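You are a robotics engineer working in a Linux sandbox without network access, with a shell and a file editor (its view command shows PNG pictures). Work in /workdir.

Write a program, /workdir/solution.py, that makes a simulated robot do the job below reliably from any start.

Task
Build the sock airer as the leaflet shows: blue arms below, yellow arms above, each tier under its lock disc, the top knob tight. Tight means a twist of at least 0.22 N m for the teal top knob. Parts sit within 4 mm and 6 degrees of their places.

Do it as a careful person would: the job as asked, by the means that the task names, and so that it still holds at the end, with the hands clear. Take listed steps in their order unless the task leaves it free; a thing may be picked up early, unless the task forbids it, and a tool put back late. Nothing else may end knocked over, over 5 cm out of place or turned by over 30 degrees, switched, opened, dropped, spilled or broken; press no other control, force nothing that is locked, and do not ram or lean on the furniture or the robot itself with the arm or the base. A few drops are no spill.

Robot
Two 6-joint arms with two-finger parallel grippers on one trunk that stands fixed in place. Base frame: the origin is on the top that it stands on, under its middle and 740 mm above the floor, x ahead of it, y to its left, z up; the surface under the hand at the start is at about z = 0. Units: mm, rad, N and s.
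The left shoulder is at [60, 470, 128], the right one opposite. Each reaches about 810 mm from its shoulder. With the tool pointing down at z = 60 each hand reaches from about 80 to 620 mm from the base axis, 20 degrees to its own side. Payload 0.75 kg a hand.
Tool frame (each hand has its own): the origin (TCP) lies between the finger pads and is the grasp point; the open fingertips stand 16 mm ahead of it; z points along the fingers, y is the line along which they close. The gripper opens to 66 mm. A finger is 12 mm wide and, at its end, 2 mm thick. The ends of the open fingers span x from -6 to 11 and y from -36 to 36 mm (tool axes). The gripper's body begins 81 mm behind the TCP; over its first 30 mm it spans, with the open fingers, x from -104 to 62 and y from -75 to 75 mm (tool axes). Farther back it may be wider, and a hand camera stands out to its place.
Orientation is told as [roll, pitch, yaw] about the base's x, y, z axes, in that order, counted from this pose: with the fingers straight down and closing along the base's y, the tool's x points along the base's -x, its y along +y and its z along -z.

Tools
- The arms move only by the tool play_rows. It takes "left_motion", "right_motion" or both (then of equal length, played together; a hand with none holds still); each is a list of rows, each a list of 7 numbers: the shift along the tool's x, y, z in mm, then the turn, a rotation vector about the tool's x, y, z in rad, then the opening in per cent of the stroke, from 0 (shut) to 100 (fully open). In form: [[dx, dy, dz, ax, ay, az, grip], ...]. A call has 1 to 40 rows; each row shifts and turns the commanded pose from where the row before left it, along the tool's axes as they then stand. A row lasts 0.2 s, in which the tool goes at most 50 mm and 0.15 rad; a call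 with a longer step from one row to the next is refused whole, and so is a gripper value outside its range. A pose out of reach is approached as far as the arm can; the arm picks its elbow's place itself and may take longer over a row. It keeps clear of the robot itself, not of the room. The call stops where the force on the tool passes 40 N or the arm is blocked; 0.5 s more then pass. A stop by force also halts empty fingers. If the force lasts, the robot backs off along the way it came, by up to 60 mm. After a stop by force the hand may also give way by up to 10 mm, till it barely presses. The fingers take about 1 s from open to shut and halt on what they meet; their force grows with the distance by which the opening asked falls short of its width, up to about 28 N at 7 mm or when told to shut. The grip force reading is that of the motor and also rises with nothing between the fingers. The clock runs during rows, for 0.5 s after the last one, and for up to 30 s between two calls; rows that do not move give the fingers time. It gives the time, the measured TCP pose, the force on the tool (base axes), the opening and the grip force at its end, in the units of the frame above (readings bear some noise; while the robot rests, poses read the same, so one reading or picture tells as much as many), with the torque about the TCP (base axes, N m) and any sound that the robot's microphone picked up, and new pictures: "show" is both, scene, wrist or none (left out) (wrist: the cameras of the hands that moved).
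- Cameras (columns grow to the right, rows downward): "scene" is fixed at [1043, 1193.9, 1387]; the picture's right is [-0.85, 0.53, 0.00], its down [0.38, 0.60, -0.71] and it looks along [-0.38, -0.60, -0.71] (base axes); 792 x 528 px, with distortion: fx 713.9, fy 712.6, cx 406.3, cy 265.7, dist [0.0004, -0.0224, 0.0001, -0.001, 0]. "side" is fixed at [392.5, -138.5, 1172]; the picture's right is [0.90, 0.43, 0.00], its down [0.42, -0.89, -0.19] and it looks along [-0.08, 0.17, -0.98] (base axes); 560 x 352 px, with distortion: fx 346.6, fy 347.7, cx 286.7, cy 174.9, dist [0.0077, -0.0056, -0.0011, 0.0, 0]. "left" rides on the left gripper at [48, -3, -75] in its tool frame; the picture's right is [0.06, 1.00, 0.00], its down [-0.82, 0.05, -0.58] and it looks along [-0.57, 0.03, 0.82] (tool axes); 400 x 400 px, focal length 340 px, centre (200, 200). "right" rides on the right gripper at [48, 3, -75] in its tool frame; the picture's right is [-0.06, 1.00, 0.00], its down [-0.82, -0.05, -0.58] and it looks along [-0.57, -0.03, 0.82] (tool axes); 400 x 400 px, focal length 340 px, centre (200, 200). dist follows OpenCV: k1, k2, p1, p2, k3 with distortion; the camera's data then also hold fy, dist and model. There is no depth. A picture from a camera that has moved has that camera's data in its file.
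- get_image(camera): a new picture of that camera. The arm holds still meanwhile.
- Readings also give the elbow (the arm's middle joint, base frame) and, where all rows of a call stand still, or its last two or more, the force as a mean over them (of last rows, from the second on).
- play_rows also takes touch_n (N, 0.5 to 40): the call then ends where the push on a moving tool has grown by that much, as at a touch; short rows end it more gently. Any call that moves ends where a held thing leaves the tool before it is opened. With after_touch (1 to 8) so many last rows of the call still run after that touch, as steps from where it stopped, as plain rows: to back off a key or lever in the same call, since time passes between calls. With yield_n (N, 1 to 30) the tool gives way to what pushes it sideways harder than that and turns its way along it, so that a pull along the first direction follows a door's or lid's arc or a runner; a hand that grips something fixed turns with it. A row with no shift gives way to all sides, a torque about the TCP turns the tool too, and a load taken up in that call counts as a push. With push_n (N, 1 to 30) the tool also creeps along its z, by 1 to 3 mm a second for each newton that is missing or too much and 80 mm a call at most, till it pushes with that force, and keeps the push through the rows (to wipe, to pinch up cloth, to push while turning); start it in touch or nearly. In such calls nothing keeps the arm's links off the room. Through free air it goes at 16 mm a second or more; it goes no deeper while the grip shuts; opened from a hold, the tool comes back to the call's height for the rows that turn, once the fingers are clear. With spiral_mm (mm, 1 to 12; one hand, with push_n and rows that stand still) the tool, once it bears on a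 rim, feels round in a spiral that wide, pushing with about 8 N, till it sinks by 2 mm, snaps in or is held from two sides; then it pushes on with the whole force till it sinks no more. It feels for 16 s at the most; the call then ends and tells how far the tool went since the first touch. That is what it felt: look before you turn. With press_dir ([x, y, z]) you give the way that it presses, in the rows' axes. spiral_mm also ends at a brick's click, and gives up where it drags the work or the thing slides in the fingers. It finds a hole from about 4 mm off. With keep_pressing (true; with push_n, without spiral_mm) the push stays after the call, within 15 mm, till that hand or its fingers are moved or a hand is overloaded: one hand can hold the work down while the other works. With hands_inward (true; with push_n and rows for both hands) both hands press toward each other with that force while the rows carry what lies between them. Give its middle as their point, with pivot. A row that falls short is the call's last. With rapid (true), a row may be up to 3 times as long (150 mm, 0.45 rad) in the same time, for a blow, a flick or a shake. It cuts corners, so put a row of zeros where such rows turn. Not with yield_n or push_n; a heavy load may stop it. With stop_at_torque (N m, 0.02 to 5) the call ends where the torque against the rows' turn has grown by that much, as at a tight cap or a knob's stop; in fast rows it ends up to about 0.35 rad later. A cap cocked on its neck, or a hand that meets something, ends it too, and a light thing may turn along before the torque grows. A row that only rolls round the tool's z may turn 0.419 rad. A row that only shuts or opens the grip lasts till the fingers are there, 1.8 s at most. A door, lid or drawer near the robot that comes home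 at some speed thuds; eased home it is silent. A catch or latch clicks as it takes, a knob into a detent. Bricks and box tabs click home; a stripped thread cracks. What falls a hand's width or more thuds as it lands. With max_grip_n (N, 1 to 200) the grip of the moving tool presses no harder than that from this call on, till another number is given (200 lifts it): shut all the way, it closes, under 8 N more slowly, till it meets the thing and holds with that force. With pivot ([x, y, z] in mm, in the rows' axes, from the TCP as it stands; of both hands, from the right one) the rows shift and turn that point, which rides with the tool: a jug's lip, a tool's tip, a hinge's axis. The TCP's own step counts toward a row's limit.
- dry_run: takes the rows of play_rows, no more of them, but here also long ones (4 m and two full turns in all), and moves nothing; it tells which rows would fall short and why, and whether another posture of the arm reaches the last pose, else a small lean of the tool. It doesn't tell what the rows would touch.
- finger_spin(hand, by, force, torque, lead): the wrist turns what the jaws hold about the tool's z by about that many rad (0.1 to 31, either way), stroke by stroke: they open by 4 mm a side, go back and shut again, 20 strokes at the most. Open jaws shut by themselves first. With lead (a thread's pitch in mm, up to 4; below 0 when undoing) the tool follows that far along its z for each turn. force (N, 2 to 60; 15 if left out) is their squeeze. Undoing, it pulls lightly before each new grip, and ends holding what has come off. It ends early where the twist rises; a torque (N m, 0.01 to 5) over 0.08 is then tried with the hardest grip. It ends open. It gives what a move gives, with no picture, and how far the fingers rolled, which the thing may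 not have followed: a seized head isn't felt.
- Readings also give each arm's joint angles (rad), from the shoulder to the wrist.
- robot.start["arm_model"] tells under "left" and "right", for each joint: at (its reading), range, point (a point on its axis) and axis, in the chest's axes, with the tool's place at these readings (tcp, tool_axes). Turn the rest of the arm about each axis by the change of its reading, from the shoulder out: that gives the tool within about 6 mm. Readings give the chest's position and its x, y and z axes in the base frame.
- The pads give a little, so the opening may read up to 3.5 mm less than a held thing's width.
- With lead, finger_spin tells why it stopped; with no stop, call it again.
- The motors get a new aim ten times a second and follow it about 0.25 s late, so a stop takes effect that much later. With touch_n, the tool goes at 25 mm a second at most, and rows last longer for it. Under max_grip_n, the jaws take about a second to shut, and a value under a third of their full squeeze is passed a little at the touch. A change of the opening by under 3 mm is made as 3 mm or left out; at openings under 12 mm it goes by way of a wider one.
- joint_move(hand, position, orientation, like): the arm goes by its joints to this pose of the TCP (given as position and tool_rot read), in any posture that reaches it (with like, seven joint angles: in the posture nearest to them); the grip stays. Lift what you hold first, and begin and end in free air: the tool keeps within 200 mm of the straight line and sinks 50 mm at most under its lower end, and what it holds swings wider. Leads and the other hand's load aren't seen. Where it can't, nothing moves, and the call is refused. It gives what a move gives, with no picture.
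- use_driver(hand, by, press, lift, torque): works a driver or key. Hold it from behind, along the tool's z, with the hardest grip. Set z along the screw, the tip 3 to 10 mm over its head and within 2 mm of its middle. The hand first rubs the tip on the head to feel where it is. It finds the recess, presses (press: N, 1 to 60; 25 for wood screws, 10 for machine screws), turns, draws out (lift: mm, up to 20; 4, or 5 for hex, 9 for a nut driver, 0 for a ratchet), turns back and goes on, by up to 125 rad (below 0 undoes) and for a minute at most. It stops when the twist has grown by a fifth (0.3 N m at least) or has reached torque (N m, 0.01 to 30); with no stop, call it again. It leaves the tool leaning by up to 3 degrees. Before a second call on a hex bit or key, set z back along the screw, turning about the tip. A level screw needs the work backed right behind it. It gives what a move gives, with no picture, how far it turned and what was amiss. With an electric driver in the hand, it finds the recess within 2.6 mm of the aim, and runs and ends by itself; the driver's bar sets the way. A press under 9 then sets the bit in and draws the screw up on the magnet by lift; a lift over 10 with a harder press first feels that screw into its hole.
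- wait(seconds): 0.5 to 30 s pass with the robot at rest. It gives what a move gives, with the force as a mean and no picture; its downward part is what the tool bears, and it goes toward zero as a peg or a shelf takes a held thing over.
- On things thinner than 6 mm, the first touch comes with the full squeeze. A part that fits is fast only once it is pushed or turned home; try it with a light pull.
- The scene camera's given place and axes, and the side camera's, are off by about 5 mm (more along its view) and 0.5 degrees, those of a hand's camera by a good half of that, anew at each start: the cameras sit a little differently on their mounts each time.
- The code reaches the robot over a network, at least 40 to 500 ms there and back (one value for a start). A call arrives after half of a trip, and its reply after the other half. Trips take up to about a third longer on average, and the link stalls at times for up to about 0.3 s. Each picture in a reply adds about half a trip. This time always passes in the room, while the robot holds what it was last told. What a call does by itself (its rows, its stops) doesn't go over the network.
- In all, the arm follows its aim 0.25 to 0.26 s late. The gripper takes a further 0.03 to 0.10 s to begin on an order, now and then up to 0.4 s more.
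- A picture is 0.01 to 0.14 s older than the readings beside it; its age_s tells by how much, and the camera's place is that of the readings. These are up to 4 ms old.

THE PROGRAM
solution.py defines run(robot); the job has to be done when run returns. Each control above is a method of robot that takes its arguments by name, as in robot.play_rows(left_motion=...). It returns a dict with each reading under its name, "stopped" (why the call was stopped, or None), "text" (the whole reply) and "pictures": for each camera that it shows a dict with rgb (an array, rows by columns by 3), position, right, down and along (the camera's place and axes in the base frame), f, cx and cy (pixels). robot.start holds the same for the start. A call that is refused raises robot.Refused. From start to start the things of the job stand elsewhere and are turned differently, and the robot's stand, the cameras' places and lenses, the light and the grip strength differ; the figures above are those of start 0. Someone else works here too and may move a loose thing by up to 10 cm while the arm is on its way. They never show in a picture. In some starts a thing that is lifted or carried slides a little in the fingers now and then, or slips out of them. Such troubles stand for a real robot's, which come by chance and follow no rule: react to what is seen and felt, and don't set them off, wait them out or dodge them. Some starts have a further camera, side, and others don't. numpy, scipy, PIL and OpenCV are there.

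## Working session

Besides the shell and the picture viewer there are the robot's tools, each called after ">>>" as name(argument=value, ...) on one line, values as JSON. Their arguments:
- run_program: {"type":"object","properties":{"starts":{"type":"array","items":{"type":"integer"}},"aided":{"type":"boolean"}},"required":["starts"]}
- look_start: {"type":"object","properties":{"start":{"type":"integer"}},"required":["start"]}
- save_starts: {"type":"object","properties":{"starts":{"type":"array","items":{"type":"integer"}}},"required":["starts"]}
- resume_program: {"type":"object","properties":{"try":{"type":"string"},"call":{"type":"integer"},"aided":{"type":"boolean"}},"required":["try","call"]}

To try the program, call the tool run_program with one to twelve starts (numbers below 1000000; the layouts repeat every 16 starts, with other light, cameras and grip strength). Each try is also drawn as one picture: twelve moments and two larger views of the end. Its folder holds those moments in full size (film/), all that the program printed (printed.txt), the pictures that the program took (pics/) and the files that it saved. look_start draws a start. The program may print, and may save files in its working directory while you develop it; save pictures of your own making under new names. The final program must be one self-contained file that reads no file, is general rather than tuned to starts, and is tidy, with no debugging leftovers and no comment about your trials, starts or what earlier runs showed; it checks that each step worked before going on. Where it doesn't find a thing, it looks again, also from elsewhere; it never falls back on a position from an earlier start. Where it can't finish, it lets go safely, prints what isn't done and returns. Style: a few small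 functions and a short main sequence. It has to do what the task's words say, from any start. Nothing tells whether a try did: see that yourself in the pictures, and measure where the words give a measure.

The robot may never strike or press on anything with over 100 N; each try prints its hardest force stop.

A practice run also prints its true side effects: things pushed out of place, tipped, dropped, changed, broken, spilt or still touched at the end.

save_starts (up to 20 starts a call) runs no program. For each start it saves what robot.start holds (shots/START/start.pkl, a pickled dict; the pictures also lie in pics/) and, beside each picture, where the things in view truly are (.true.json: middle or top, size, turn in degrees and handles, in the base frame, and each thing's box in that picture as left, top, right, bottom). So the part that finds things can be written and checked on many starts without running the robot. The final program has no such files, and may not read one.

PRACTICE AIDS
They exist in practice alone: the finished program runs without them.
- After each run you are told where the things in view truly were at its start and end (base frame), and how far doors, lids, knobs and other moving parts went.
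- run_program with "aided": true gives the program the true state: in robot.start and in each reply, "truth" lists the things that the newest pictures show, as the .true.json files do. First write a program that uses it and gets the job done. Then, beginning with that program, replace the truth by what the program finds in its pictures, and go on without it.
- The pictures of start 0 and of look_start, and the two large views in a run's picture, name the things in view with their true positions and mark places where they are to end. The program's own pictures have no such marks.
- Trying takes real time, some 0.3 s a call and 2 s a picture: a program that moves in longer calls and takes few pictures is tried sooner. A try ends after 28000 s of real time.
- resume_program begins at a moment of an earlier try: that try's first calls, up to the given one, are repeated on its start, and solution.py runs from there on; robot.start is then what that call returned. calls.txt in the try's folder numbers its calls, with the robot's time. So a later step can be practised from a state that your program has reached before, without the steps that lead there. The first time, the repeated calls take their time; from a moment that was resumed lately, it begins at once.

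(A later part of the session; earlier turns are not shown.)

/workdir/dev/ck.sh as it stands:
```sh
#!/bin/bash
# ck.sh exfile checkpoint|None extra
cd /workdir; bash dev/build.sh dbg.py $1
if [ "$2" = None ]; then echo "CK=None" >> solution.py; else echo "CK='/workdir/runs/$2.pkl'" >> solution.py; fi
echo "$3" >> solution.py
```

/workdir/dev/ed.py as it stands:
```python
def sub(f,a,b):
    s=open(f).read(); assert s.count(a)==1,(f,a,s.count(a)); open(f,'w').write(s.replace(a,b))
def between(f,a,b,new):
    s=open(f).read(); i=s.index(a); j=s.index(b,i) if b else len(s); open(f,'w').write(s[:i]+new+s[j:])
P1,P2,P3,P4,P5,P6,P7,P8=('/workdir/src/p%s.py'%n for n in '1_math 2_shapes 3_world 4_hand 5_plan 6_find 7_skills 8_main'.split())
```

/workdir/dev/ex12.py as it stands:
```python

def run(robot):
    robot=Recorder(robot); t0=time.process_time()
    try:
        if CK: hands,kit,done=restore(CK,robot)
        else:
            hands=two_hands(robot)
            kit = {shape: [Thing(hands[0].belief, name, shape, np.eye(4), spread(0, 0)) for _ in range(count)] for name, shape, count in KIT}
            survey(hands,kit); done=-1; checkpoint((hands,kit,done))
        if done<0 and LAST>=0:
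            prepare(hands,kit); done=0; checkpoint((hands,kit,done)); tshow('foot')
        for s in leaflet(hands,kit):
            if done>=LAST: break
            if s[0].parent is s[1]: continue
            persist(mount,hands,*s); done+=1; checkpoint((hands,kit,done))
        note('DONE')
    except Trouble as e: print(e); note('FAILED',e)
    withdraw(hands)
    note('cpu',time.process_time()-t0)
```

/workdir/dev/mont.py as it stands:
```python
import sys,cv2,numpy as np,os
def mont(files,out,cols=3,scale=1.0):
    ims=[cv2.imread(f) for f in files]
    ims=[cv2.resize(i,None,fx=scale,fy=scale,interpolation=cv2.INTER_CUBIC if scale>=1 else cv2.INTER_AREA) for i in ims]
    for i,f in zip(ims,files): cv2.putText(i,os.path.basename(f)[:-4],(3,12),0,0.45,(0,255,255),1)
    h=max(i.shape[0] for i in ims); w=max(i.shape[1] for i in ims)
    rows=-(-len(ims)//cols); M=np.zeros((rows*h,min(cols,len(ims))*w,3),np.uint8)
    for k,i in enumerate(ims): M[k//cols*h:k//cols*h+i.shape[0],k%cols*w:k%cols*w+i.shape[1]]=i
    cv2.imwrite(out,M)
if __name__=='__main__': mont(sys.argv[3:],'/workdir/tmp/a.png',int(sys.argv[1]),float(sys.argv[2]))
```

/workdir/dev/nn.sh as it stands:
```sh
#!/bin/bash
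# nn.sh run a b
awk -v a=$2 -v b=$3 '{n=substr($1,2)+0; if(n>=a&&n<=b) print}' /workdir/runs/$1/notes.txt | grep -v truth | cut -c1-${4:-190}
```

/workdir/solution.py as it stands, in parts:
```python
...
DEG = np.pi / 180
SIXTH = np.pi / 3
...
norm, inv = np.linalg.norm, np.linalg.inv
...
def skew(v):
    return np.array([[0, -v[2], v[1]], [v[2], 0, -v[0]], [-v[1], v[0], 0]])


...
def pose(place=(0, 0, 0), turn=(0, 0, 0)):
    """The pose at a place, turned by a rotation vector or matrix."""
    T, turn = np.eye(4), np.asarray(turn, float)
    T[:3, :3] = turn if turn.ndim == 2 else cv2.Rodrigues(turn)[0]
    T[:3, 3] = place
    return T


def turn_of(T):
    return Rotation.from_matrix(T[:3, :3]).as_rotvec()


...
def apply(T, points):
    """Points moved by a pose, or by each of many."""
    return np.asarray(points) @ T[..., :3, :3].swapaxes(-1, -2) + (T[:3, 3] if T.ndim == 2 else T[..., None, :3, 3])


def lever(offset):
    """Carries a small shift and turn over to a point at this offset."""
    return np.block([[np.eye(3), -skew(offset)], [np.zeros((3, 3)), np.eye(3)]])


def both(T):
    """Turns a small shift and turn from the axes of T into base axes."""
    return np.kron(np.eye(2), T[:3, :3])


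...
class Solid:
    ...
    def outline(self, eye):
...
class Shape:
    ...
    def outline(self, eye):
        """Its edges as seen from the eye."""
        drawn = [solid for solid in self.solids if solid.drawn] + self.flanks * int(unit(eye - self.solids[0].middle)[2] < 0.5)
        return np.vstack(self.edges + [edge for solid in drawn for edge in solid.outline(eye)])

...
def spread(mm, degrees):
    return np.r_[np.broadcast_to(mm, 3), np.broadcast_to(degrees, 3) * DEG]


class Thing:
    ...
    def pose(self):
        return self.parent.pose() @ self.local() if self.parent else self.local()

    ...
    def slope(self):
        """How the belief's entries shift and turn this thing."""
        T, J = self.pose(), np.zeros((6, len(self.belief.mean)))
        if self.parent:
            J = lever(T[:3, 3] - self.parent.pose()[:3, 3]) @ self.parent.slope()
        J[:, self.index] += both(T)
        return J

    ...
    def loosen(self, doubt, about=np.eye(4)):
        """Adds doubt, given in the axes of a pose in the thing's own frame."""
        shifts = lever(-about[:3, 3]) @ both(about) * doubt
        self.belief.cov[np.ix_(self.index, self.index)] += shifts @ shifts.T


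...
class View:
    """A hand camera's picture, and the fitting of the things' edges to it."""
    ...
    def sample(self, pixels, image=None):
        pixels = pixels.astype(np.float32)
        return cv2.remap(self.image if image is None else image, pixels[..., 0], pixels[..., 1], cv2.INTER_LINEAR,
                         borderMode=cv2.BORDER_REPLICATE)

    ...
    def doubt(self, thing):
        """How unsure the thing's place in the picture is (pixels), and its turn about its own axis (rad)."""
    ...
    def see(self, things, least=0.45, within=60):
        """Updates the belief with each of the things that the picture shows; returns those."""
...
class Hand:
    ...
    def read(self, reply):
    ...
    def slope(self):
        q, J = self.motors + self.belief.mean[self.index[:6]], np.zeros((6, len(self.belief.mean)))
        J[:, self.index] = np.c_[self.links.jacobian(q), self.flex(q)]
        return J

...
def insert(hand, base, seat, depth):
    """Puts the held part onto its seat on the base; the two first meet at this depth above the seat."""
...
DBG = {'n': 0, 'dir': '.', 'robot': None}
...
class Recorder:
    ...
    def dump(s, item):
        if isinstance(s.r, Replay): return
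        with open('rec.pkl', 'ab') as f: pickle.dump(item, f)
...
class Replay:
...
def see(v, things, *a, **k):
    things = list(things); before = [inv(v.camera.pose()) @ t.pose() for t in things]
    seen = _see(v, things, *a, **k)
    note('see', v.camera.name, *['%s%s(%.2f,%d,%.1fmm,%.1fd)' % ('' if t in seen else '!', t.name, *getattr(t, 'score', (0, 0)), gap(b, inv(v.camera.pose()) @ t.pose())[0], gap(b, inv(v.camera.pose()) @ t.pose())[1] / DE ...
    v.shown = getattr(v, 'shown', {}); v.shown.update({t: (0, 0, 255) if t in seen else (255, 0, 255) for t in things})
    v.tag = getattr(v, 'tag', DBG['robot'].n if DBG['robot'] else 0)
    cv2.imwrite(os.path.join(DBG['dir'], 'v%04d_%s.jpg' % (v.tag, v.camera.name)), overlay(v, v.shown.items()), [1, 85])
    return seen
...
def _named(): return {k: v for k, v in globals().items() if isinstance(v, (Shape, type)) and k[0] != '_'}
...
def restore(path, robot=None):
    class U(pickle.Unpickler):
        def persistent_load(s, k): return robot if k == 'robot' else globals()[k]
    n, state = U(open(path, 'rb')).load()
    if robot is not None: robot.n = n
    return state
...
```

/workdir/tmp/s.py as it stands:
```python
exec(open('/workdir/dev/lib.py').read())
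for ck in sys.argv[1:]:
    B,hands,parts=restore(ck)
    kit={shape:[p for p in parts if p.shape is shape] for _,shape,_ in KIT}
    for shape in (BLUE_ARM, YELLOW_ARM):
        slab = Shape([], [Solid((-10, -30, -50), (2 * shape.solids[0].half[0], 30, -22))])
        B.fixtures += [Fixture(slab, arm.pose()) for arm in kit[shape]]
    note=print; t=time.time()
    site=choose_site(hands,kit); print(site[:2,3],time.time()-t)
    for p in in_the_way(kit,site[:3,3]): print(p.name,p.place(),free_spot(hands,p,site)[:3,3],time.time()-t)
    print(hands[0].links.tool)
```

```bash
cd /workdir && cat > dev/tt.py <<'EOF'
import pickle,sys
def records(path):
    out = []
    with open(path, 'rb') as f:
        while True:
            try: out.append(pickle.load(f))
            except EOFError: return out
L=records('runs/%s/rec.pkl'%sys.argv[1]); off=int(sys.argv[4]) if len(sys.argv)>4 else 0
for i in eval(sys.argv[2]):
    r=L[i-off][2]
    print(i,L[i-off][0][:4],[(t['name'].split()[-2][:2]+t['name'].split()[-1][:2],*[int(v) for v in t['centre']],int(t['yaw']),t['tilt']) for t in r.get('truth',[]) if any(k in t['name'] for k in sys.argv[3].split(','))])
EOF
python3 dev/tt.py 026_start30 "[637,641,642,643,644,645,646,647,700,716,720,724,727]" "yellow,short airer,hub" | cut -c1-250; python3 dev/mont.py 4 0.5 runs/026_start30/v0637_left.jpg runs/026_start30/v0667_left.jpg runs/026_start22/v0514_left.jpg runs/026_start22/v0559_left.jpg runs/026_start22/v0511_left.jpg runs/026_start22/v0583_left.jpg runs/026_start22/v0587_left.jpg runs/026_start30/v0632_left.jpg
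```

```text
637 get_ [('whhu', 175, -14, 161, -150, 0), ('aipo', 175, -14, 267, 32, 0), ('whhu', 175, -14, 293, 152, 2), ('year', 348, 198, 33, 59, 0), ('year', 230, -43, 287, -28, 4), ('year', 272, 243, 33, 59, 0)]
641 play [('whhu', 175, -14, 161, -150, 0), ('aipo', 175, -14, 267, 32, 0), ('whhu', 175, -14, 293, 152, 2), ('year', 348, 198, 33, 59, 0), ('year', 230, -43, 287, -28, 4), ('year', 272, 243, 33, 59, 0)]
642 play [('whhu', 175, -13, 161, -150, 0), ('aipo', 176, -13, 267, 32, 1), ('whhu', 177, -13, 293, 152, 2), ('year', 348, 198, 33, 59, 0), ('year', 231, -42, 286, -28, 4), ('year', 272, 243, 33, 59, 0)]
643 play [('whhu', 176, -13, 161, -150, 1), ('aipo', 177, -13, 267, 31, 1), ('whhu', 178, -13, 293, 151, 2), ('year', 348, 198, 33, 59, 0), ('year', 232, -42, 286, -29, 4), ('year', 272, 243, 33, 59, 0)]
644 play [('whhu', 175, -13, 161, -150, 0), ('aipo', 175, -12, 267, 32, 1), ('whhu', 175, -12, 293, 152, 2), ('year', 348, 198, 33, 59, 0), ('year', 230, -41, 287, -28, 3), ('year', 272, 243, 33, 59, 0)]
645 play [('whhu', 175, -13, 161, -150, 0), ('aipo', 175, -12, 267, 32, 0), ('whhu', 175, -12, 293, 152, 2), ('year', 348, 198, 33, 59, 0), ('year', 230, -41, 288, -28, 3), ('year', 272, 243, 33, 59, 0)]
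646 play [('whhu', 175, -13, 161, -150, 0), ('aipo', 175, -12, 267, 32, 0), ('whhu', 175, -12, 293, 152, 2), ('year', 348, 198, 33, 59, 0), ('year', 230, -40, 288, -28, 3), ('year', 272, 243, 33, 59, 0)]
647 play [('whhu', 175, -13, 161, -149, 0), ('aipo', 175, -12, 267, 32, 0), ('whhu', 175, -12, 293, 152, 2), ('year', 348, 198, 33, 59, 0), ('year', 230, -40, 287, -28, 4), ('year', 272, 243, 33, 59, 0)]
700 play [('whhu', 175, -14, 161, -148, 0), ('aipo', 175, -14, 267, 31, 1), ('whhu', 176, -14, 293, 150, 3), ('year', 348, 198, 33, 59, 0), ('year', 229, -45, 286, -30, 5), ('year', 273, 243, 33, 59, 0)]
716 play [('whhu', 175, -14, 161, -148, 0), ('aipo', 175, -14, 267, 31, 1), ('whhu', 176, -14, 293, 150, 3), ('year', 349, 198, 33, 59, 0), ('year', 229, -45, 286, -30, 5), ('year', 273, 243, 33, 59, 0)]
720 play [('whhu', 175, -14, 161, -148, 0), ('aipo', 175, -14, 267, 31, 0), ('whhu', 175, -14, 293, 150, 2), ('year', 349, 198, 33, 59, 0), ('year', 229, -44, 287, -30, 3), ('year', 273, 243, 33, 59, 0)]
724 get_ [('whhu', 175, -14, 161, -148, 0), ('aipo', 176, -14, 267, 30, 1), ('whhu', 176, -14, 293, 150, 2), ('year', 349, 198, 33, 59, 0), ('year', 230, -45, 287, -30, 4), ('year', 273, 243, 33, 59, 0)]
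727 get_ [('whhu', 175, -14, 161, -148, 0), ('aipo', 175, -15, 267, 31, 1), ('whhu', 175, -15, 293, 151, 3), ('year', 349, 198, 33, 59, 0), ('year', 229, -45, 287, -29, 4), ('year', 273, 243, 33, 59, 0)]
```

View /workdir/tmp/a.png

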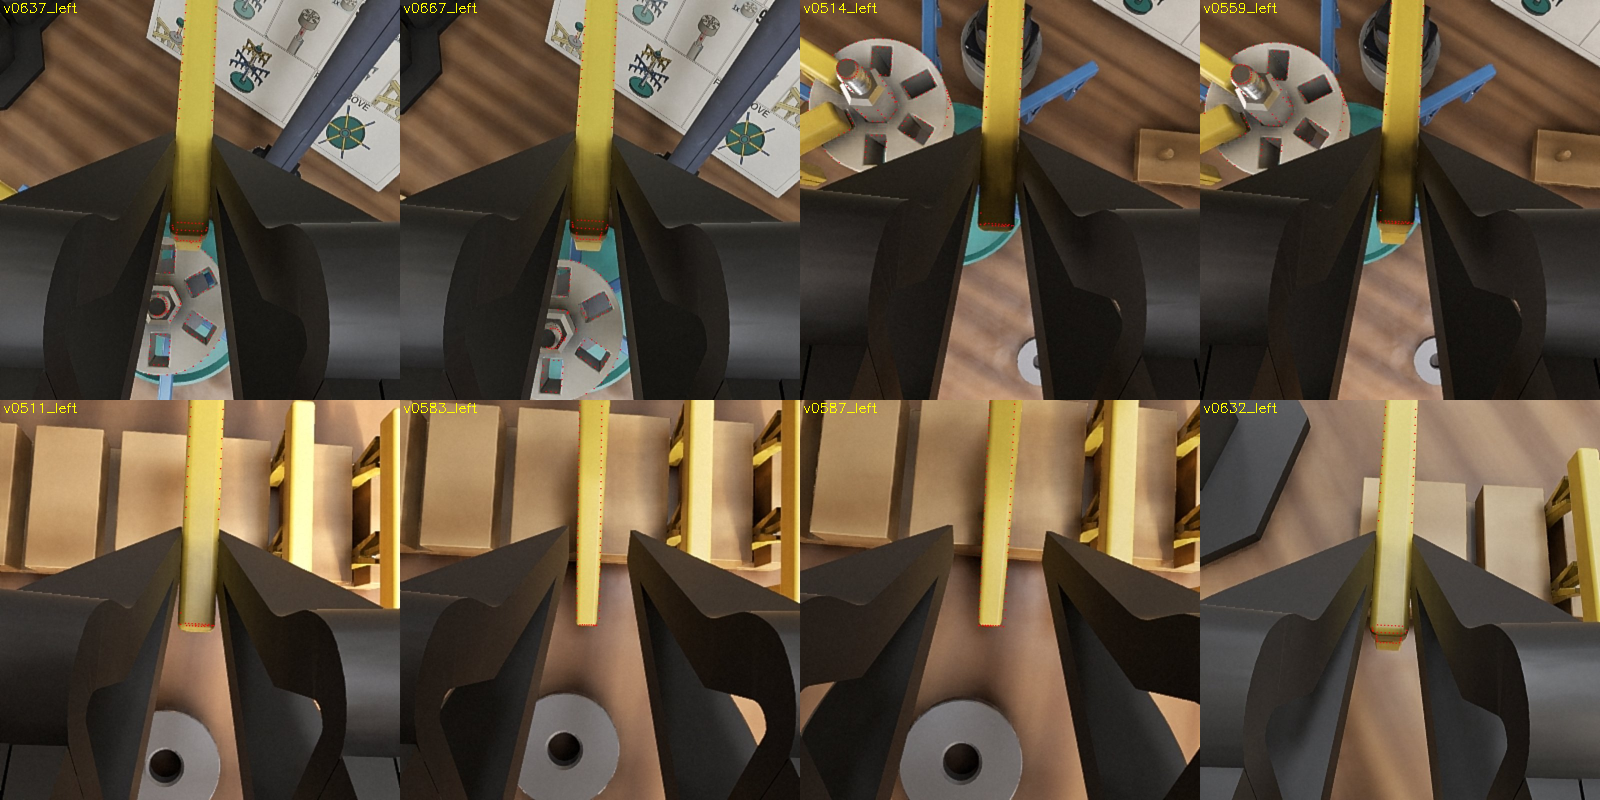

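```bash
cd /workdir && grep -h cpu runs/026_*/notes.txt | tr '\n' ' '; cat > dev/snap.py <<'EOF'
"""snap.py RUN: replays a run with its own solution.py, and saves the state before each check_hold / locate"""
import sys,os,importlib.util,pickle
run=sys.argv[1]; d='/workdir/runs/'+run; out='/workdir/tmp/snap/'+run; os.makedirs(out,exist_ok=True); os.chdir(out)
src=open(d+'/solution.py').read()
import types; S=types.ModuleType('solution'); sys.modules['solution']=S; exec(compile(src,'solution.py','exec'),S.__dict__)
S.View.see=S._see; S.note=lambda *a:None
S.checkpoint_=S.checkpoint; S.checkpoint=lambda s:None
def save(tag,state):
    names = {id(v): k for k, v in S._named().items()}
    class P(pickle.Pickler):
        def persistent_id(s, o): return 'robot' if o is S.DBG['robot'] else names.get(id(o))
    with open('%s%04d.pkl'%(tag,S.DBG['robot'].n),'wb') as f: P(f).dump((S.DBG['robot'].n,state))
ch=S.check_hold
def check_hold(hand,view):
    im=view.image; view.image=None; rep=hand.reply,hand.other.reply; hand.reply=hand.other.reply=None
    save('hold',(hand,view,S.DBG['robot'].truth)); view.image=im; hand.reply,hand.other.reply=rep
    return ch(hand,view)
S.check_hold=check_hold
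try: S.run(S.Replay(d+'/rec.pkl'))
except BaseException as e: print(run,type(e),e)
print(run,'ended at',S.DBG['robot'].n)
EOF
export OMP_NUM_THREADS=1 OPENBLAS_NUM_THREADS=1; (for s in 30 19 18 16 24; do python3 dev/snap.py 026_start$s; done > tmp/snap1.log 2>&1 &) ; (for s in 22 28 25 29; do python3 dev/snap.py 026_start$s; done > tmp/snap2.log 2>&1 &) ; sleep 1; bash dev/nn.sh 026_start19 530 562 130 | grep "PLAN\|see\|peek\|WRIG\|HOLD\|TROU\|grasp\|set down\|stage [0-9.]*\.[0-9] " | cut -c1-120;  bash dev/nn.sh 026_start19 712 735 130 | grep "PLAN\|see\|peek\|WRIG\|HOLD\|TROU\|grasp\|set down\|stage [0-9.]*\.[0-9] " | cut -c1-120; bash dev/nn.sh 026_start28 170 192 130 | grep "PLAN\|see\|peek\|WRIG\|HOLD\|TROU\|grasp\|set down\|stage [0-9.]*\.[0-9] " | cut -c1-120
```

```text
[936] cpu 156.7304344 [1170] cpu 182.20202938100002 [1066] cpu 247.077975885 [1143] cpu 362.004477533 [1773] cpu 617.6399694739999 [805] cpu 160.43385331800002 [877] cpu 227.990296325 [1188] cpu 460.19257793099996 [1047] cpu 213.77093326 [856] cpu 177.873007698 [946] cpu 205.712096345 [530]    WRIGGLE 8.7 [1.84 0.48 6.12] [-0.9 -6.7  5.4]
[531]    WRIGGLE 8.8 [0.7  0.27 5.81] [-1.4 -5.9  5.9]
[532]    WRIGGLE 8.7 [1.27 0.46 5.98] [-0.7 -5.3  5.2]
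[533] peek [20. 40. 45.] 1.0
[536] see right !blue arm(0.48,80,0.0mm,0.0d)
[536] see right blue arm(0.67,78,2.6mm,1.6d)
[536] HOLD blue arm [-1.32 -0.39 -2.47] [ 0.07 -1.61  0.03]
[536] see right hub(0.83,69,1.8mm,0.2d)
[536] see right long pole(0.98,66,0.4mm,0.1d)
[552]    stage 25.5 [-2.76  0.04  2.86]
[553]    stage 17.5 [-1.6  -0.11  8.04] [-5.8 -6.5 12.4]
[554]    WRIGGLE 19.5 [-1.63 -0.73  4.85] [-3.4 -7.   8.2]
[555]    WRIGGLE 18.4 [ 6.57 -2.24 -1.66] [-0.9 -4.5 -2.1]
[556]    stage 8.7 [10.88 -1.45  3.99] [-2.6 -4.   7. ]
[557]    stage 0.7 [11.92 -1.03  9.55] [-1.3 -4.7 13.6]
[558]    WRIGGLE 4.3 [10.39 -1.94  4.8 ] [-0.4 -6.3  5.2]
[559] peek [ 10. -40.  45.] 1.0
[561] see right !blue arm(0.51,77,0.0mm,0.0d)
[561] see right !blue arm(0.49,74,0.0mm,0.0d)
[561] TROUBLE lost hold of the blue arm
[713]    stage 25.5 [-0.82  0.19  0.54]
[714]    stage 17.5 [-0.46  0.99  2.88] [ 0.2 -2.4  0.8]
[715]    stage 9.5 [-0.92  1.36 10.74] [ 0.2 -2.6  8.5]
[716]    WRIGGLE 14.2 [-1.41  1.58  5.85] [ 1.7 -4.4  5.9]
[717]    WRIGGLE 14.1 [-2.    1.64  5.86] [ 1.6 -4.6  6.9]
[718]    WRIGGLE 14.0 [-1.98  0.49  5.53] [ 1.  -4.9  7. ]
[719] peek [30. 40.  0.] 0.5238095238095238
[722] see left !yellow arm(0.42,107,0.0mm,0.0d)
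[722] see left yellow arm(0.94,99,2.8mm,7.1d)
[722] HOLD yellow arm [ 0.98  0.1  -0.05] [-0.    7.09  0.18]
[722] see left hub(0.80,60,0.6mm,0.2d)
[722] see left short pole(0.85,38,0.4mm,0.2d)
[728]    stage 25.5 [ 0.27 -0.09 -0.74]
[729]    stage 16.8 [0.43 0.68 0.67] [ 0.4 -5.5  1.6]
[730]    stage 8.8 [ 0.28  0.34 -0.16] [ 1.5 -3.6  1.7]
[731]    stage 0.6 [-0.    1.18  0.29] [ 0.3 -3.9  1.4]
[733] see left
[733] see left
[733] see left
[733] TROUBLE lost hold of the yellow arm
[172] see right hub(0.83,131,0.6mm,0.5d)
[172] HOLD hub [-0.4   0.03  0.29] [ 0.19  0.36 -0.18]
[172] peek [-40. -30.   0.] 1.0
[175] see right hub(0.82,132,0.1mm,0.2d)
[175] HOLD hub [-0.06  0.01  0.07] [-0.01  0.21 -0.04]
[175] see right long pole(0.82,83,0.4mm,0.3d)
[175] see right
[177]    stage 90.5 [-1.72 -1.    0.58]
[178]    stage 84.5 [-1.82 -0.29 -2.54]
[180]    stage 79.0 [-0.2   0.37 -1.28]
[181]    stage 69.7 [ 0.23 -0.72 -0.46] [1.9 5.9 1.8]
[182]    stage 61.3 [-0.29 -0.   -1.02] [1.1 6.7 2.2]
[183]    stage 40.2 [-0.89 -0.34 -0.66] [0.2 6.6 1.1]
[184]    stage 19.6 [ 0.43 -1.02 -0.08] [ 0.9  6.  -0.3]
[186]    WRIGGLE 4.1 [0.07 0.31 5.98] [0.4 4.3 5.3]
[187]    WRIGGLE 4.0 [-0.01  0.23  5.97] [0.4 4.3 4.9]
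[188]    WRIGGLE 4.0 [-0.13  0.06  5.94] [0.9 1.4 1.4]
[189] peek [-40. -30.   0.] 1.0
[191] see right !hub(0.22,131,0.0mm,0.0d)
[191] see right !hub(0.39,137,0.0mm,0.0d)
[191] TROUBLE lost hold of the hub
```

```bash
cd /workdir && bash dev/nn.sh 026_start25 335 540 130 | grep "PLAN\|TROU\|set down\|LOCATE\|GONE\|FOUND\|see [a-z]* !\?hub([^ ]*$" | cut -c1-130 | head -50; grep "^\[426\].*truth" runs/026_start25/notes.txt | grep -o "('white hub'[^)]*)"; grep "PLAN hub\|set down" runs/026_start25/notes.txt | cut -c1-120
```

```text
[343] PLAN blue arm right 0.7189002601390567 [22.92 -0.   14.75] 19.999999999999993 [-0.94  0.    0.34]
[355] see right hub(0.71,53,0.4mm,0.2d)
[370] PLAN lock disc left 0.30933214845449436 [-4.36  2.52 17.81] 10.00000000000005 [ 0.85 -0.49  0.17]
[383] see left hub(0.93,27,0.2mm,0.1d)
[396] PLAN short pole left 0.3086164023508004 [ -0.    -8.6  121.89] 29.99999999999999 [0.   0.87 0.5 ]
[421] PLAN hub right 0.43752123848072033 [ 8.31  2.23 20.89] 29.99999999999999 [-0.84 -0.22  0.5 ]
[424] see right hub(0.99,150,1.4mm,0.2d)
[426] see right !hub(0.01,150,0.0mm,0.0d)
[426] see right !hub(0.01,150,0.0mm,0.0d)
[426] TROUBLE the hub is not where it was
[428] GONE hub [ 270.57 -465.65    0.14]
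[430] see right !hub(0.04,157,0.0mm,0.0d)
[432] see right !hub(0.03,158,0.0mm,0.0d)
[434] see right !hub(0.03,160,0.0mm,0.0d)
[436] LOCATE [0.51] [-123.87 -509.86   12.  ] 0.0
[439] LOCATE [0.46 0.37] [-108.04 -490.82   15.67] 0.0
[442] LOCATE [0.41 0.39 0.38] [-103.09 -483.36   16.  ] 0.0
[444] see right !hub(0.09,155,0.0mm,0.0d)
[447] see right !hub(0.11,156,0.0mm,0.0d)
[449] see right !hub(0.08,158,0.0mm,0.0d)
[453] LOCATE [0.39 0.35 0.38 0.06] [ -78.08 -482.99   38.49] 0.0
[456] see right !hub(0.04,156,0.0mm,0.0d)
[459] see right !hub(0.04,162,0.0mm,0.0d)
[461] see right !hub(0.03,156,0.0mm,0.0d)
[464] LOCATE [ 0.12  0.37  0.44  0.14 -0.  ] [ -93.13 -460.41   12.14] 0.0
[467] see right !hub(0.00,154,0.0mm,0.0d)
[469] see right !hub(0.04,158,0.0mm,0.0d)
[471] see right !hub(0.00,160,0.0mm,0.0d)
[473] LOCATE [ 0.34  0.37  0.37 -0.01 -0.02  0.36] [ -53.09 -482.15   57.89] 0.0
[475] see right !hub(0.11,155,0.0mm,0.0d)
[478] see right !hub(0.11,159,0.0mm,0.0d)
[480] see right !hub(0.04,156,0.0mm,0.0d)
[484] LOCATE [ 0.06  0.36  0.37  0.14 -0.01  0.36  0.23] [ -68.09 -460.05   33.15] 0.0
[488] see right !hub(0.02,154,0.0mm,0.0d)
[491] see right !hub(0.01,151,0.0mm,0.0d)
[494] see right !hub(0.02,157,0.0mm,0.0d)
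[496] LOCATE [-0.11  0.37  0.39  0.16 -0.    0.36  0.22  0.36] [ -43.42 -456.     13.  ] 0.0
[498] see right !hub(0.02,157,0.0mm,0.0d)
[502] see right !hub(0.07,159,0.0mm,0.0d)
[506] see right !hub(0.00,155,0.0mm,0.0d)
[508] LOCATE [ 0.38  0.41  0.09 -0.    0.29  0.16  0.39 -0.05] [-116.36 -451.15   12.02] 0.0
[510] see right !hub(0.07,159,0.0mm,0.0d)
[513] see right !hub(0.10,151,0.0mm,0.0d)
[516] see right !hub(0.06,160,0.0mm,0.0d)
[521] LOCATE [ 0.33  0.23 -0.    0.12  0.22  0.33 -0.    0.15] [   6.12 -399.57   13.  ] 0.0
[523] see right !hub(0.08,159,0.0mm,0.0d)
[526] see right !hub(0.10,158,0.0mm,0.0d)
[529] see right !hub(0.09,156,0.0mm,0.0d)
[532] LOCATE [-0.    0.44 -0.   -0.   -0.    0.45  0.04  0.37] [ 196.46 -515.6    12.  ] 0.0
[534] see right hub(0.98,159,9.2mm,6.9d)
('white hub', [206.0, -523.0, 12.0], 69.0, 0)
('white hub', [185.0, 2.0, 161.0], 98.0, 0)
[54] PLAN hub right 0.13762958609597964 [ 5.04 -0.   23.3 ] 10.000000000000012 [-0.98  0.    0.17]
[69] set down right t 274.1 [ 273.41 -469.74   22.94] err [ 0.42 -0.4  -0.29] [ 0.15 -0.4   0.21] F [-4.4 -0.2 15.4] T [
[86] set down left t 325.2 [ 34.44 220.36  17.05] err [ 0.26 -0.43 -0.16] [ 0.17 -0.17 -0.21] F [ 0.1  1.5 11.3] T [ 0.2
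[104] set down left t 368.0 [317.02 414.9   18.05] err [0.59 0.22 0.36] [ 0.28 -0.15 -0.01] F [ 0.6 -1.  12.8] T [0.11 0
[123] set down left t 410.8 [344.85 191.02  21.  ] err [ 0.87 -0.37  0.56] [ 0.05 -0.18 -0.02] F [-0.7  0.4 10. ] T [0.0
[185] PLAN hub right 0.10800847992735604 [-4.87 -1.3  23.3 ] 10.000000000000012 [0.95 0.25 0.17]
[421] PLAN hub right 0.43752123848072033 [ 8.31  2.23 20.89] 29.99999999999999 [-0.84 -0.22  0.5 ]
[538] PLAN hub right 0.5761098409339642 [ 6.08 -6.08 20.89] 29.99999999999999 [-0.61  0.61  0.5 ]
```

```bash
cd /workdir && bash dev/nn.sh 026_start22 590 860 130 | grep "TROU\|LOCATE\|GONE\|FOUND\|see [a-z]* !\?yellow arm([^ ]*$" | sed 's/see left//; s/yellow arm//; s/,0.0mm,0.0d//' | cut -c1-100 | awk '{printf "%s ", $0; if(/LOCATE|TROU/) print ""}' | cut -c1-220 | head -16; python3 dev/tt.py 026_start22 "[571,580,583,587,589,590,592,600]" "yellow" | cut -c1-250; cat tmp/snap?.log; ls runs/026_start22/v05[89]* runs/026_start22/v060* runs/026_start22/v085*
```

```text
[590] TROUBLE the fingers missed the  
[592] GONE  [320.89 303.28  49.9 ] [594]  !(0.52,114) [596]  (0.65,113,10.7mm,4.5d) [599]  !(0.21,119) [601]  !(0.21,112) [603] LOCATE [0.38] [314.98 350.17  54.01] 6.737522545573235 
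[605] LOCATE [0.36 0.27] [314.91 345.63  63.31] 24.648131447861005 
[607] LOCATE [0.36 0.27 0.38] [315.71 341.01  60.74] 28.17588369412879 
[609]  !(0.36,122) [611]  (0.79,106,7.5mm,1.9d) [614]  !(0.38,125) [616]  !(0.31,120) [618] LOCATE [0.3  0.14 0.32 0.12] [313.12 370.06  55.42] 8.466955174915338 
[620]  !(0.41,114) [622]  !(0.51,124) [625]  !(0.43,111) [627] LOCATE [0.21 0.11 0.25 0.08 0.06] [318.68 313.92  52.31] 5.7879640984312815 
[629]  !(0.25,114) [631]  (0.55,110,13.2mm,5.5d) [634]  !(0.14,123) [636]  !(0.20,114) [638] LOCATE [ 0.18  0.08  0.18  0.06 -0.01  0.13] [310.69 395.8   55.32] 13.445359996178047 
[641]  !(0.33,101) [643]  !(0.28,110) [646]  !(0.29,116) [648] LOCATE [0.08 0.08 0.08 0.04 0.08 0.09 0.1 ] [321.46 291.37  22.1 ] 158.35953965992047 
[650] LOCATE [0.06 0.06 0.13 0.03 0.07 0.07 0.08 0.14] [322.04 288.56  26.83] 169.77951454107418 
[653] LOCATE [ 0.06  0.11  0.03  0.07  0.07  0.08  0.15 -0.03] [320.63 288.77  28.05] 169.1565299348 
[655] LOCATE [ 0.08  0.03  0.08  0.07  0.08  0.17 -0.02  0.03] [320.6  289.07  25.35] 166.0501006316 
[657] LOCATE [ 0.03  0.07  0.07  0.08  0.14 -0.03  0.03  0.08] [323.03 289.05  24.82] 167.0193209417 
[660] LOCATE [ 0.06  0.07  0.09  0.06 -0.02  0.02  0.17  0.06] [325.45 291.45  23.44] 161.7238199376 
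[662] LOCATE [ 0.08  0.09  0.06 -0.02  0.02  0.16  0.06 -0.  ] [325.04 291.78  20.31] 161.7504518332 
[665] LOCATE [ 0.05  0.04 -0.01  0.13  0.05  0.02  0.02  0.1 ] [338.38 383.84  25.3 ] 147.5515251286 
[667] LOCATE [ 0.13 -0.03  0.03  0.1   0.05 -0.01  0.05  0.08] [323.1  289.32  24.26] 167.9719105233 
571 play [('year', 404, 366, 33, 95, 0), ('year', 361, 362, 33, 95, 0), ('year', 133, 3, 325, -154, 13)]
580 play [('year', 404, 367, 33, 95, 0), ('year', 360, 362, 33, 95, 0), ('year', 316, 360, 41, 95, 16)]
583 get_ [('year', 404, 367, 33, 95, 0), ('year', 360, 362, 33, 95, 0), ('year', 316, 354, 35, 96, 40)]
587 get_ [('year', 404, 367, 33, 95, 0), ('year', 360, 362, 33, 95, 0), ('year', 316, 354, 35, 96, 40)]
589 play [('year', 404, 367, 33, 95, 0), ('year', 360, 362, 33, 95, 0), ('year', 316, 354, 35, 96, 40)]
590 play [('year', 404, 367, 33, 95, 0), ('year', 360, 362, 33, 95, 0), ('year', 316, 354, 35, 96, 40)]
592 play [('year', 404, 367, 33, 95, 0), ('year', 360, 362, 33, 95, 0), ('year', 316, 354, 35, 96, 40)]
600 play [('year', 404, 367, 33, 95, 0), ('year', 360, 362, 33, 95, 0), ('year', 316, 354, 35, 96, 40)]
runs/026_start22/v0583_left.jpg
runs/026_start22/v0585_left.jpg
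runs/026_start22/v0587_left.jpg
runs/026_start22/v0594_left.jpg
runs/026_start22/v0596_left.jpg
runs/026_start22/v0599_left.jpg
runs/026_start22/v0601_left.jpg
runs/026_start22/v0603_left.jpg
runs/026_start22/v0605_left.jpg
runs/026_start22/v0607_left.jpg
runs/026_start22/v0609_left.jpg
runs/026_start22/v0851_left.jpg
runs/026_start22/v0853_left.jpg
runs/026_start22/v0855_left.jpg
runs/026_start22/v0858_left.jpg
```

```bash
cd /workdir && python3 - <<'EOF'
import sys; sys.path.insert(0,'dev')
from ed import *
between(P3,"    def doubt(self, thing):","    def see(self",'''    def doubt(self, thing):
        """How unsure the thing's place in the picture is (pixels), and poses that cover the doubt about its turn."""
        eye, T = self.camera.pose(), thing.pose()
        J = both(T).T @ (thing.slope() - lever(T[:3, 3] - eye[:3, 3]) @ self.camera.slope())
        cov = J @ self.belief.cov @ J.T
        middle = thing.shape.outline(apply(inv(T), eye[:3, 3]))[:, :3].mean(0)
        across = eye[:3, :2].T @ T[:3, :3] @ lever(middle)[:3]
        pixels = np.sqrt(np.linalg.eigvalsh(across @ cov @ across.T)[-1]) * self.camera.focal / norm(apply(T, middle) - eye[:3, 3])
        variances, axes = np.linalg.eigh(cov[3:, 3:])
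        spans, step = np.minimum(2.5 * np.sqrt(variances), np.where(abs(axes[2]) > 0.7, min(thing.shape.period, SIXTH) / 2, 1)), 5 * DEG
        while np.prod(2 * (spans // step) + 1) > 200:
            step *= 1.1
        turns = np.array(list(itertools.product(*[np.arange(-n, n + 1) for n in spans // step]))) @ axes.T * step
        pivot = cov[:3, 3:] @ inv(cov[3:, 3:]) if thing.parent else skew(middle)
        return pixels, [(turn / step, T @ pose(pivot @ turn, turn)) for turn in turns]

    def guesses(self, thing, within):
        """The best poses for the thing within its doubt, each as edge points with their targets."""
        pixels_off, poses = self.doubt(thing)
        span = min(3 * pixels_off, within)
        step = max(1.5, span / 20)
        blurred = cv2.GaussianBlur(self.image, (0, 0), 0.6 * step)
        slopes = [cv2.Sobel(blurred, -1, *d) * (step / 12) * ~self.mask[..., None] for d in ((1, 0), (0, 1))]
        grid = np.arange(-(span // step), span // step + 1) * step
        shifts, found = np.stack(np.meshgrid(grid, grid), -1).reshape(-1, 2), []
        for turn, T in poses:
            local, pixels, normals = (a[::1 + len(a) // 200] for a in self.outline(thing, T))
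            if len(local) < 8:
                continue
            gx, gy = (self.sample(pixels + shifts[:, None], slope) for slope in slopes)
            on, off = gx * normals[:, :1] + gy * normals[:, 1:], gx * normals[:, 1:] - gy * normals[:, :1]
            score = (norm(on, axis=2).clip(0, 8) - norm(off, axis=2).clip(0, 8)).mean(1)
            score *= np.exp(-0.02 * (norm(shifts, axis=1) / pixels_off) ** 2)
            found += [(score[i], np.r_[shifts[i] / step, 1.3 * turn], local, pixels + shifts[i], normals) for i in np.argsort(-score)[:12]]
        kept = []
        for guess in sorted(found, key=lambda g: -g[0]):
            if len(kept) < 2 + len(poses) ** 0.4 and all(norm(guess[1] - other[1]) > 2.5 for other in kept):
                kept.append(guess)
        return [(thing, local, targets, normals, np.ones(len(local)), 1e3) for _, _, local, targets, normals in kept]

''')
EOF
bash dev/ck.sh ex12.py None "LAST=20"; cat tmp/snap?.log; ls tmp/snap/*/ | grep -c hold; cat > dev/holdt.py <<'EOF'
import sys; sys.path.insert(0,'/workdir')
import solution as S
from solution import *
import glob
S.View.see=S._see; S.note=lambda *a:None
def load(f):
    hand,view,truth=restore(f); view.image=cv2.GaussianBlur(view.rgb.astype(np.float32),(0,0),0.7); return hand,view,truth
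def true_tilt(part,truth):
    m=apply(part.pose(),part.shape.skin.min(0)/2+part.shape.skin.max(0)/2)
    c=[(norm(np.array(t['centre'])-m),t) for t in truth if part.name.split()[-1] in t['name'] and (part.name.split()[0] in t['name'])]
    c=[x for x in c if x[0]<35 and x[1]['centre'][2]>part.pose()[2,3]-30]
    return min(c,key=lambda x:x[0])[1]['tilt'] if c else -1
if __name__=='__main__':
  for f in sorted(sum([glob.glob('tmp/snap/%s'%a) for a in sys.argv[1:]],[])):
    hand,view,truth=load(f); part=hand.held; b=part.belief; before=b.mean.copy(),b.cov.copy(); was=part.local(); out=[]
    tt=true_tilt(part,truth)
    for d in (spread([0.3,0,0.3],[0,0.2,0]),spread([3,0.3,3],[0.5,8,1])):
        b.mean,b.cov=before[0].copy(),before[1].copy(); part.loosen(d,part.hold); view.see([part],0.1)
        e=inv(was@part.hold)@part.local()@part.hold
        out.append((part.score[0],part.score[1],e[0,3],e[2,3],turn_of(e)[1]/DEG,np.arccos(min(1,part.pose()[2,2]))/DEG))
    print(f[9:],part.name.replace(' ','_'),tt,*['%.2f %d %.1f %.1f %.1f %.1f'%o for o in out],flush=True)
EOF
```

```text
0
```

```bash
cd /workdir; ps aux | grep -E "python|snap" | grep -v grep | head; cat tmp/snap1.log tmp/snap2.log; ls tmp/snap/* | head -30; wc -l src/p*.py; ls dev
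```

```text
tmp/snap/026_start22:
hold0060.pkl
hold0079.pkl

tmp/snap/026_start30:
hold0064.pkl
hold0083.pkl
  109 src/p1_math.py
  128 src/p2_shapes.py
  262 src/p3_world.py
  197 src/p4_hand.py
  127 src/p5_plan.py
  194 src/p6_find.py
  100 src/p6b_locate.py
  385 src/p7_skills.py
  183 src/p8_main.py
 1685 total
an30.py
an31.py
an32.py
an4.py
an4b.py
body.py
build.sh
cal1.py
cal2.py
cal3.py
cal4.py
ck.sh
crop.py
dbg.py
drops.py
ed.py
ex1.py
ex10.py
ex11.py
ex12.py
ex13.py
ex14.py
ex15.py
ex16.py
ex2.py
ex3.py
ex4.py
ex5.py
ex6.py
ex7.py
ex8.py
ex9.py
exbase.py
exlib.py
holdt.py
kin.py
lib.py
mont.py
nn.sh
ns.sh
plot.py
replay.py
resurvey.py
snap.py
summ.py
tr.py
tt.py
vis0.py
```

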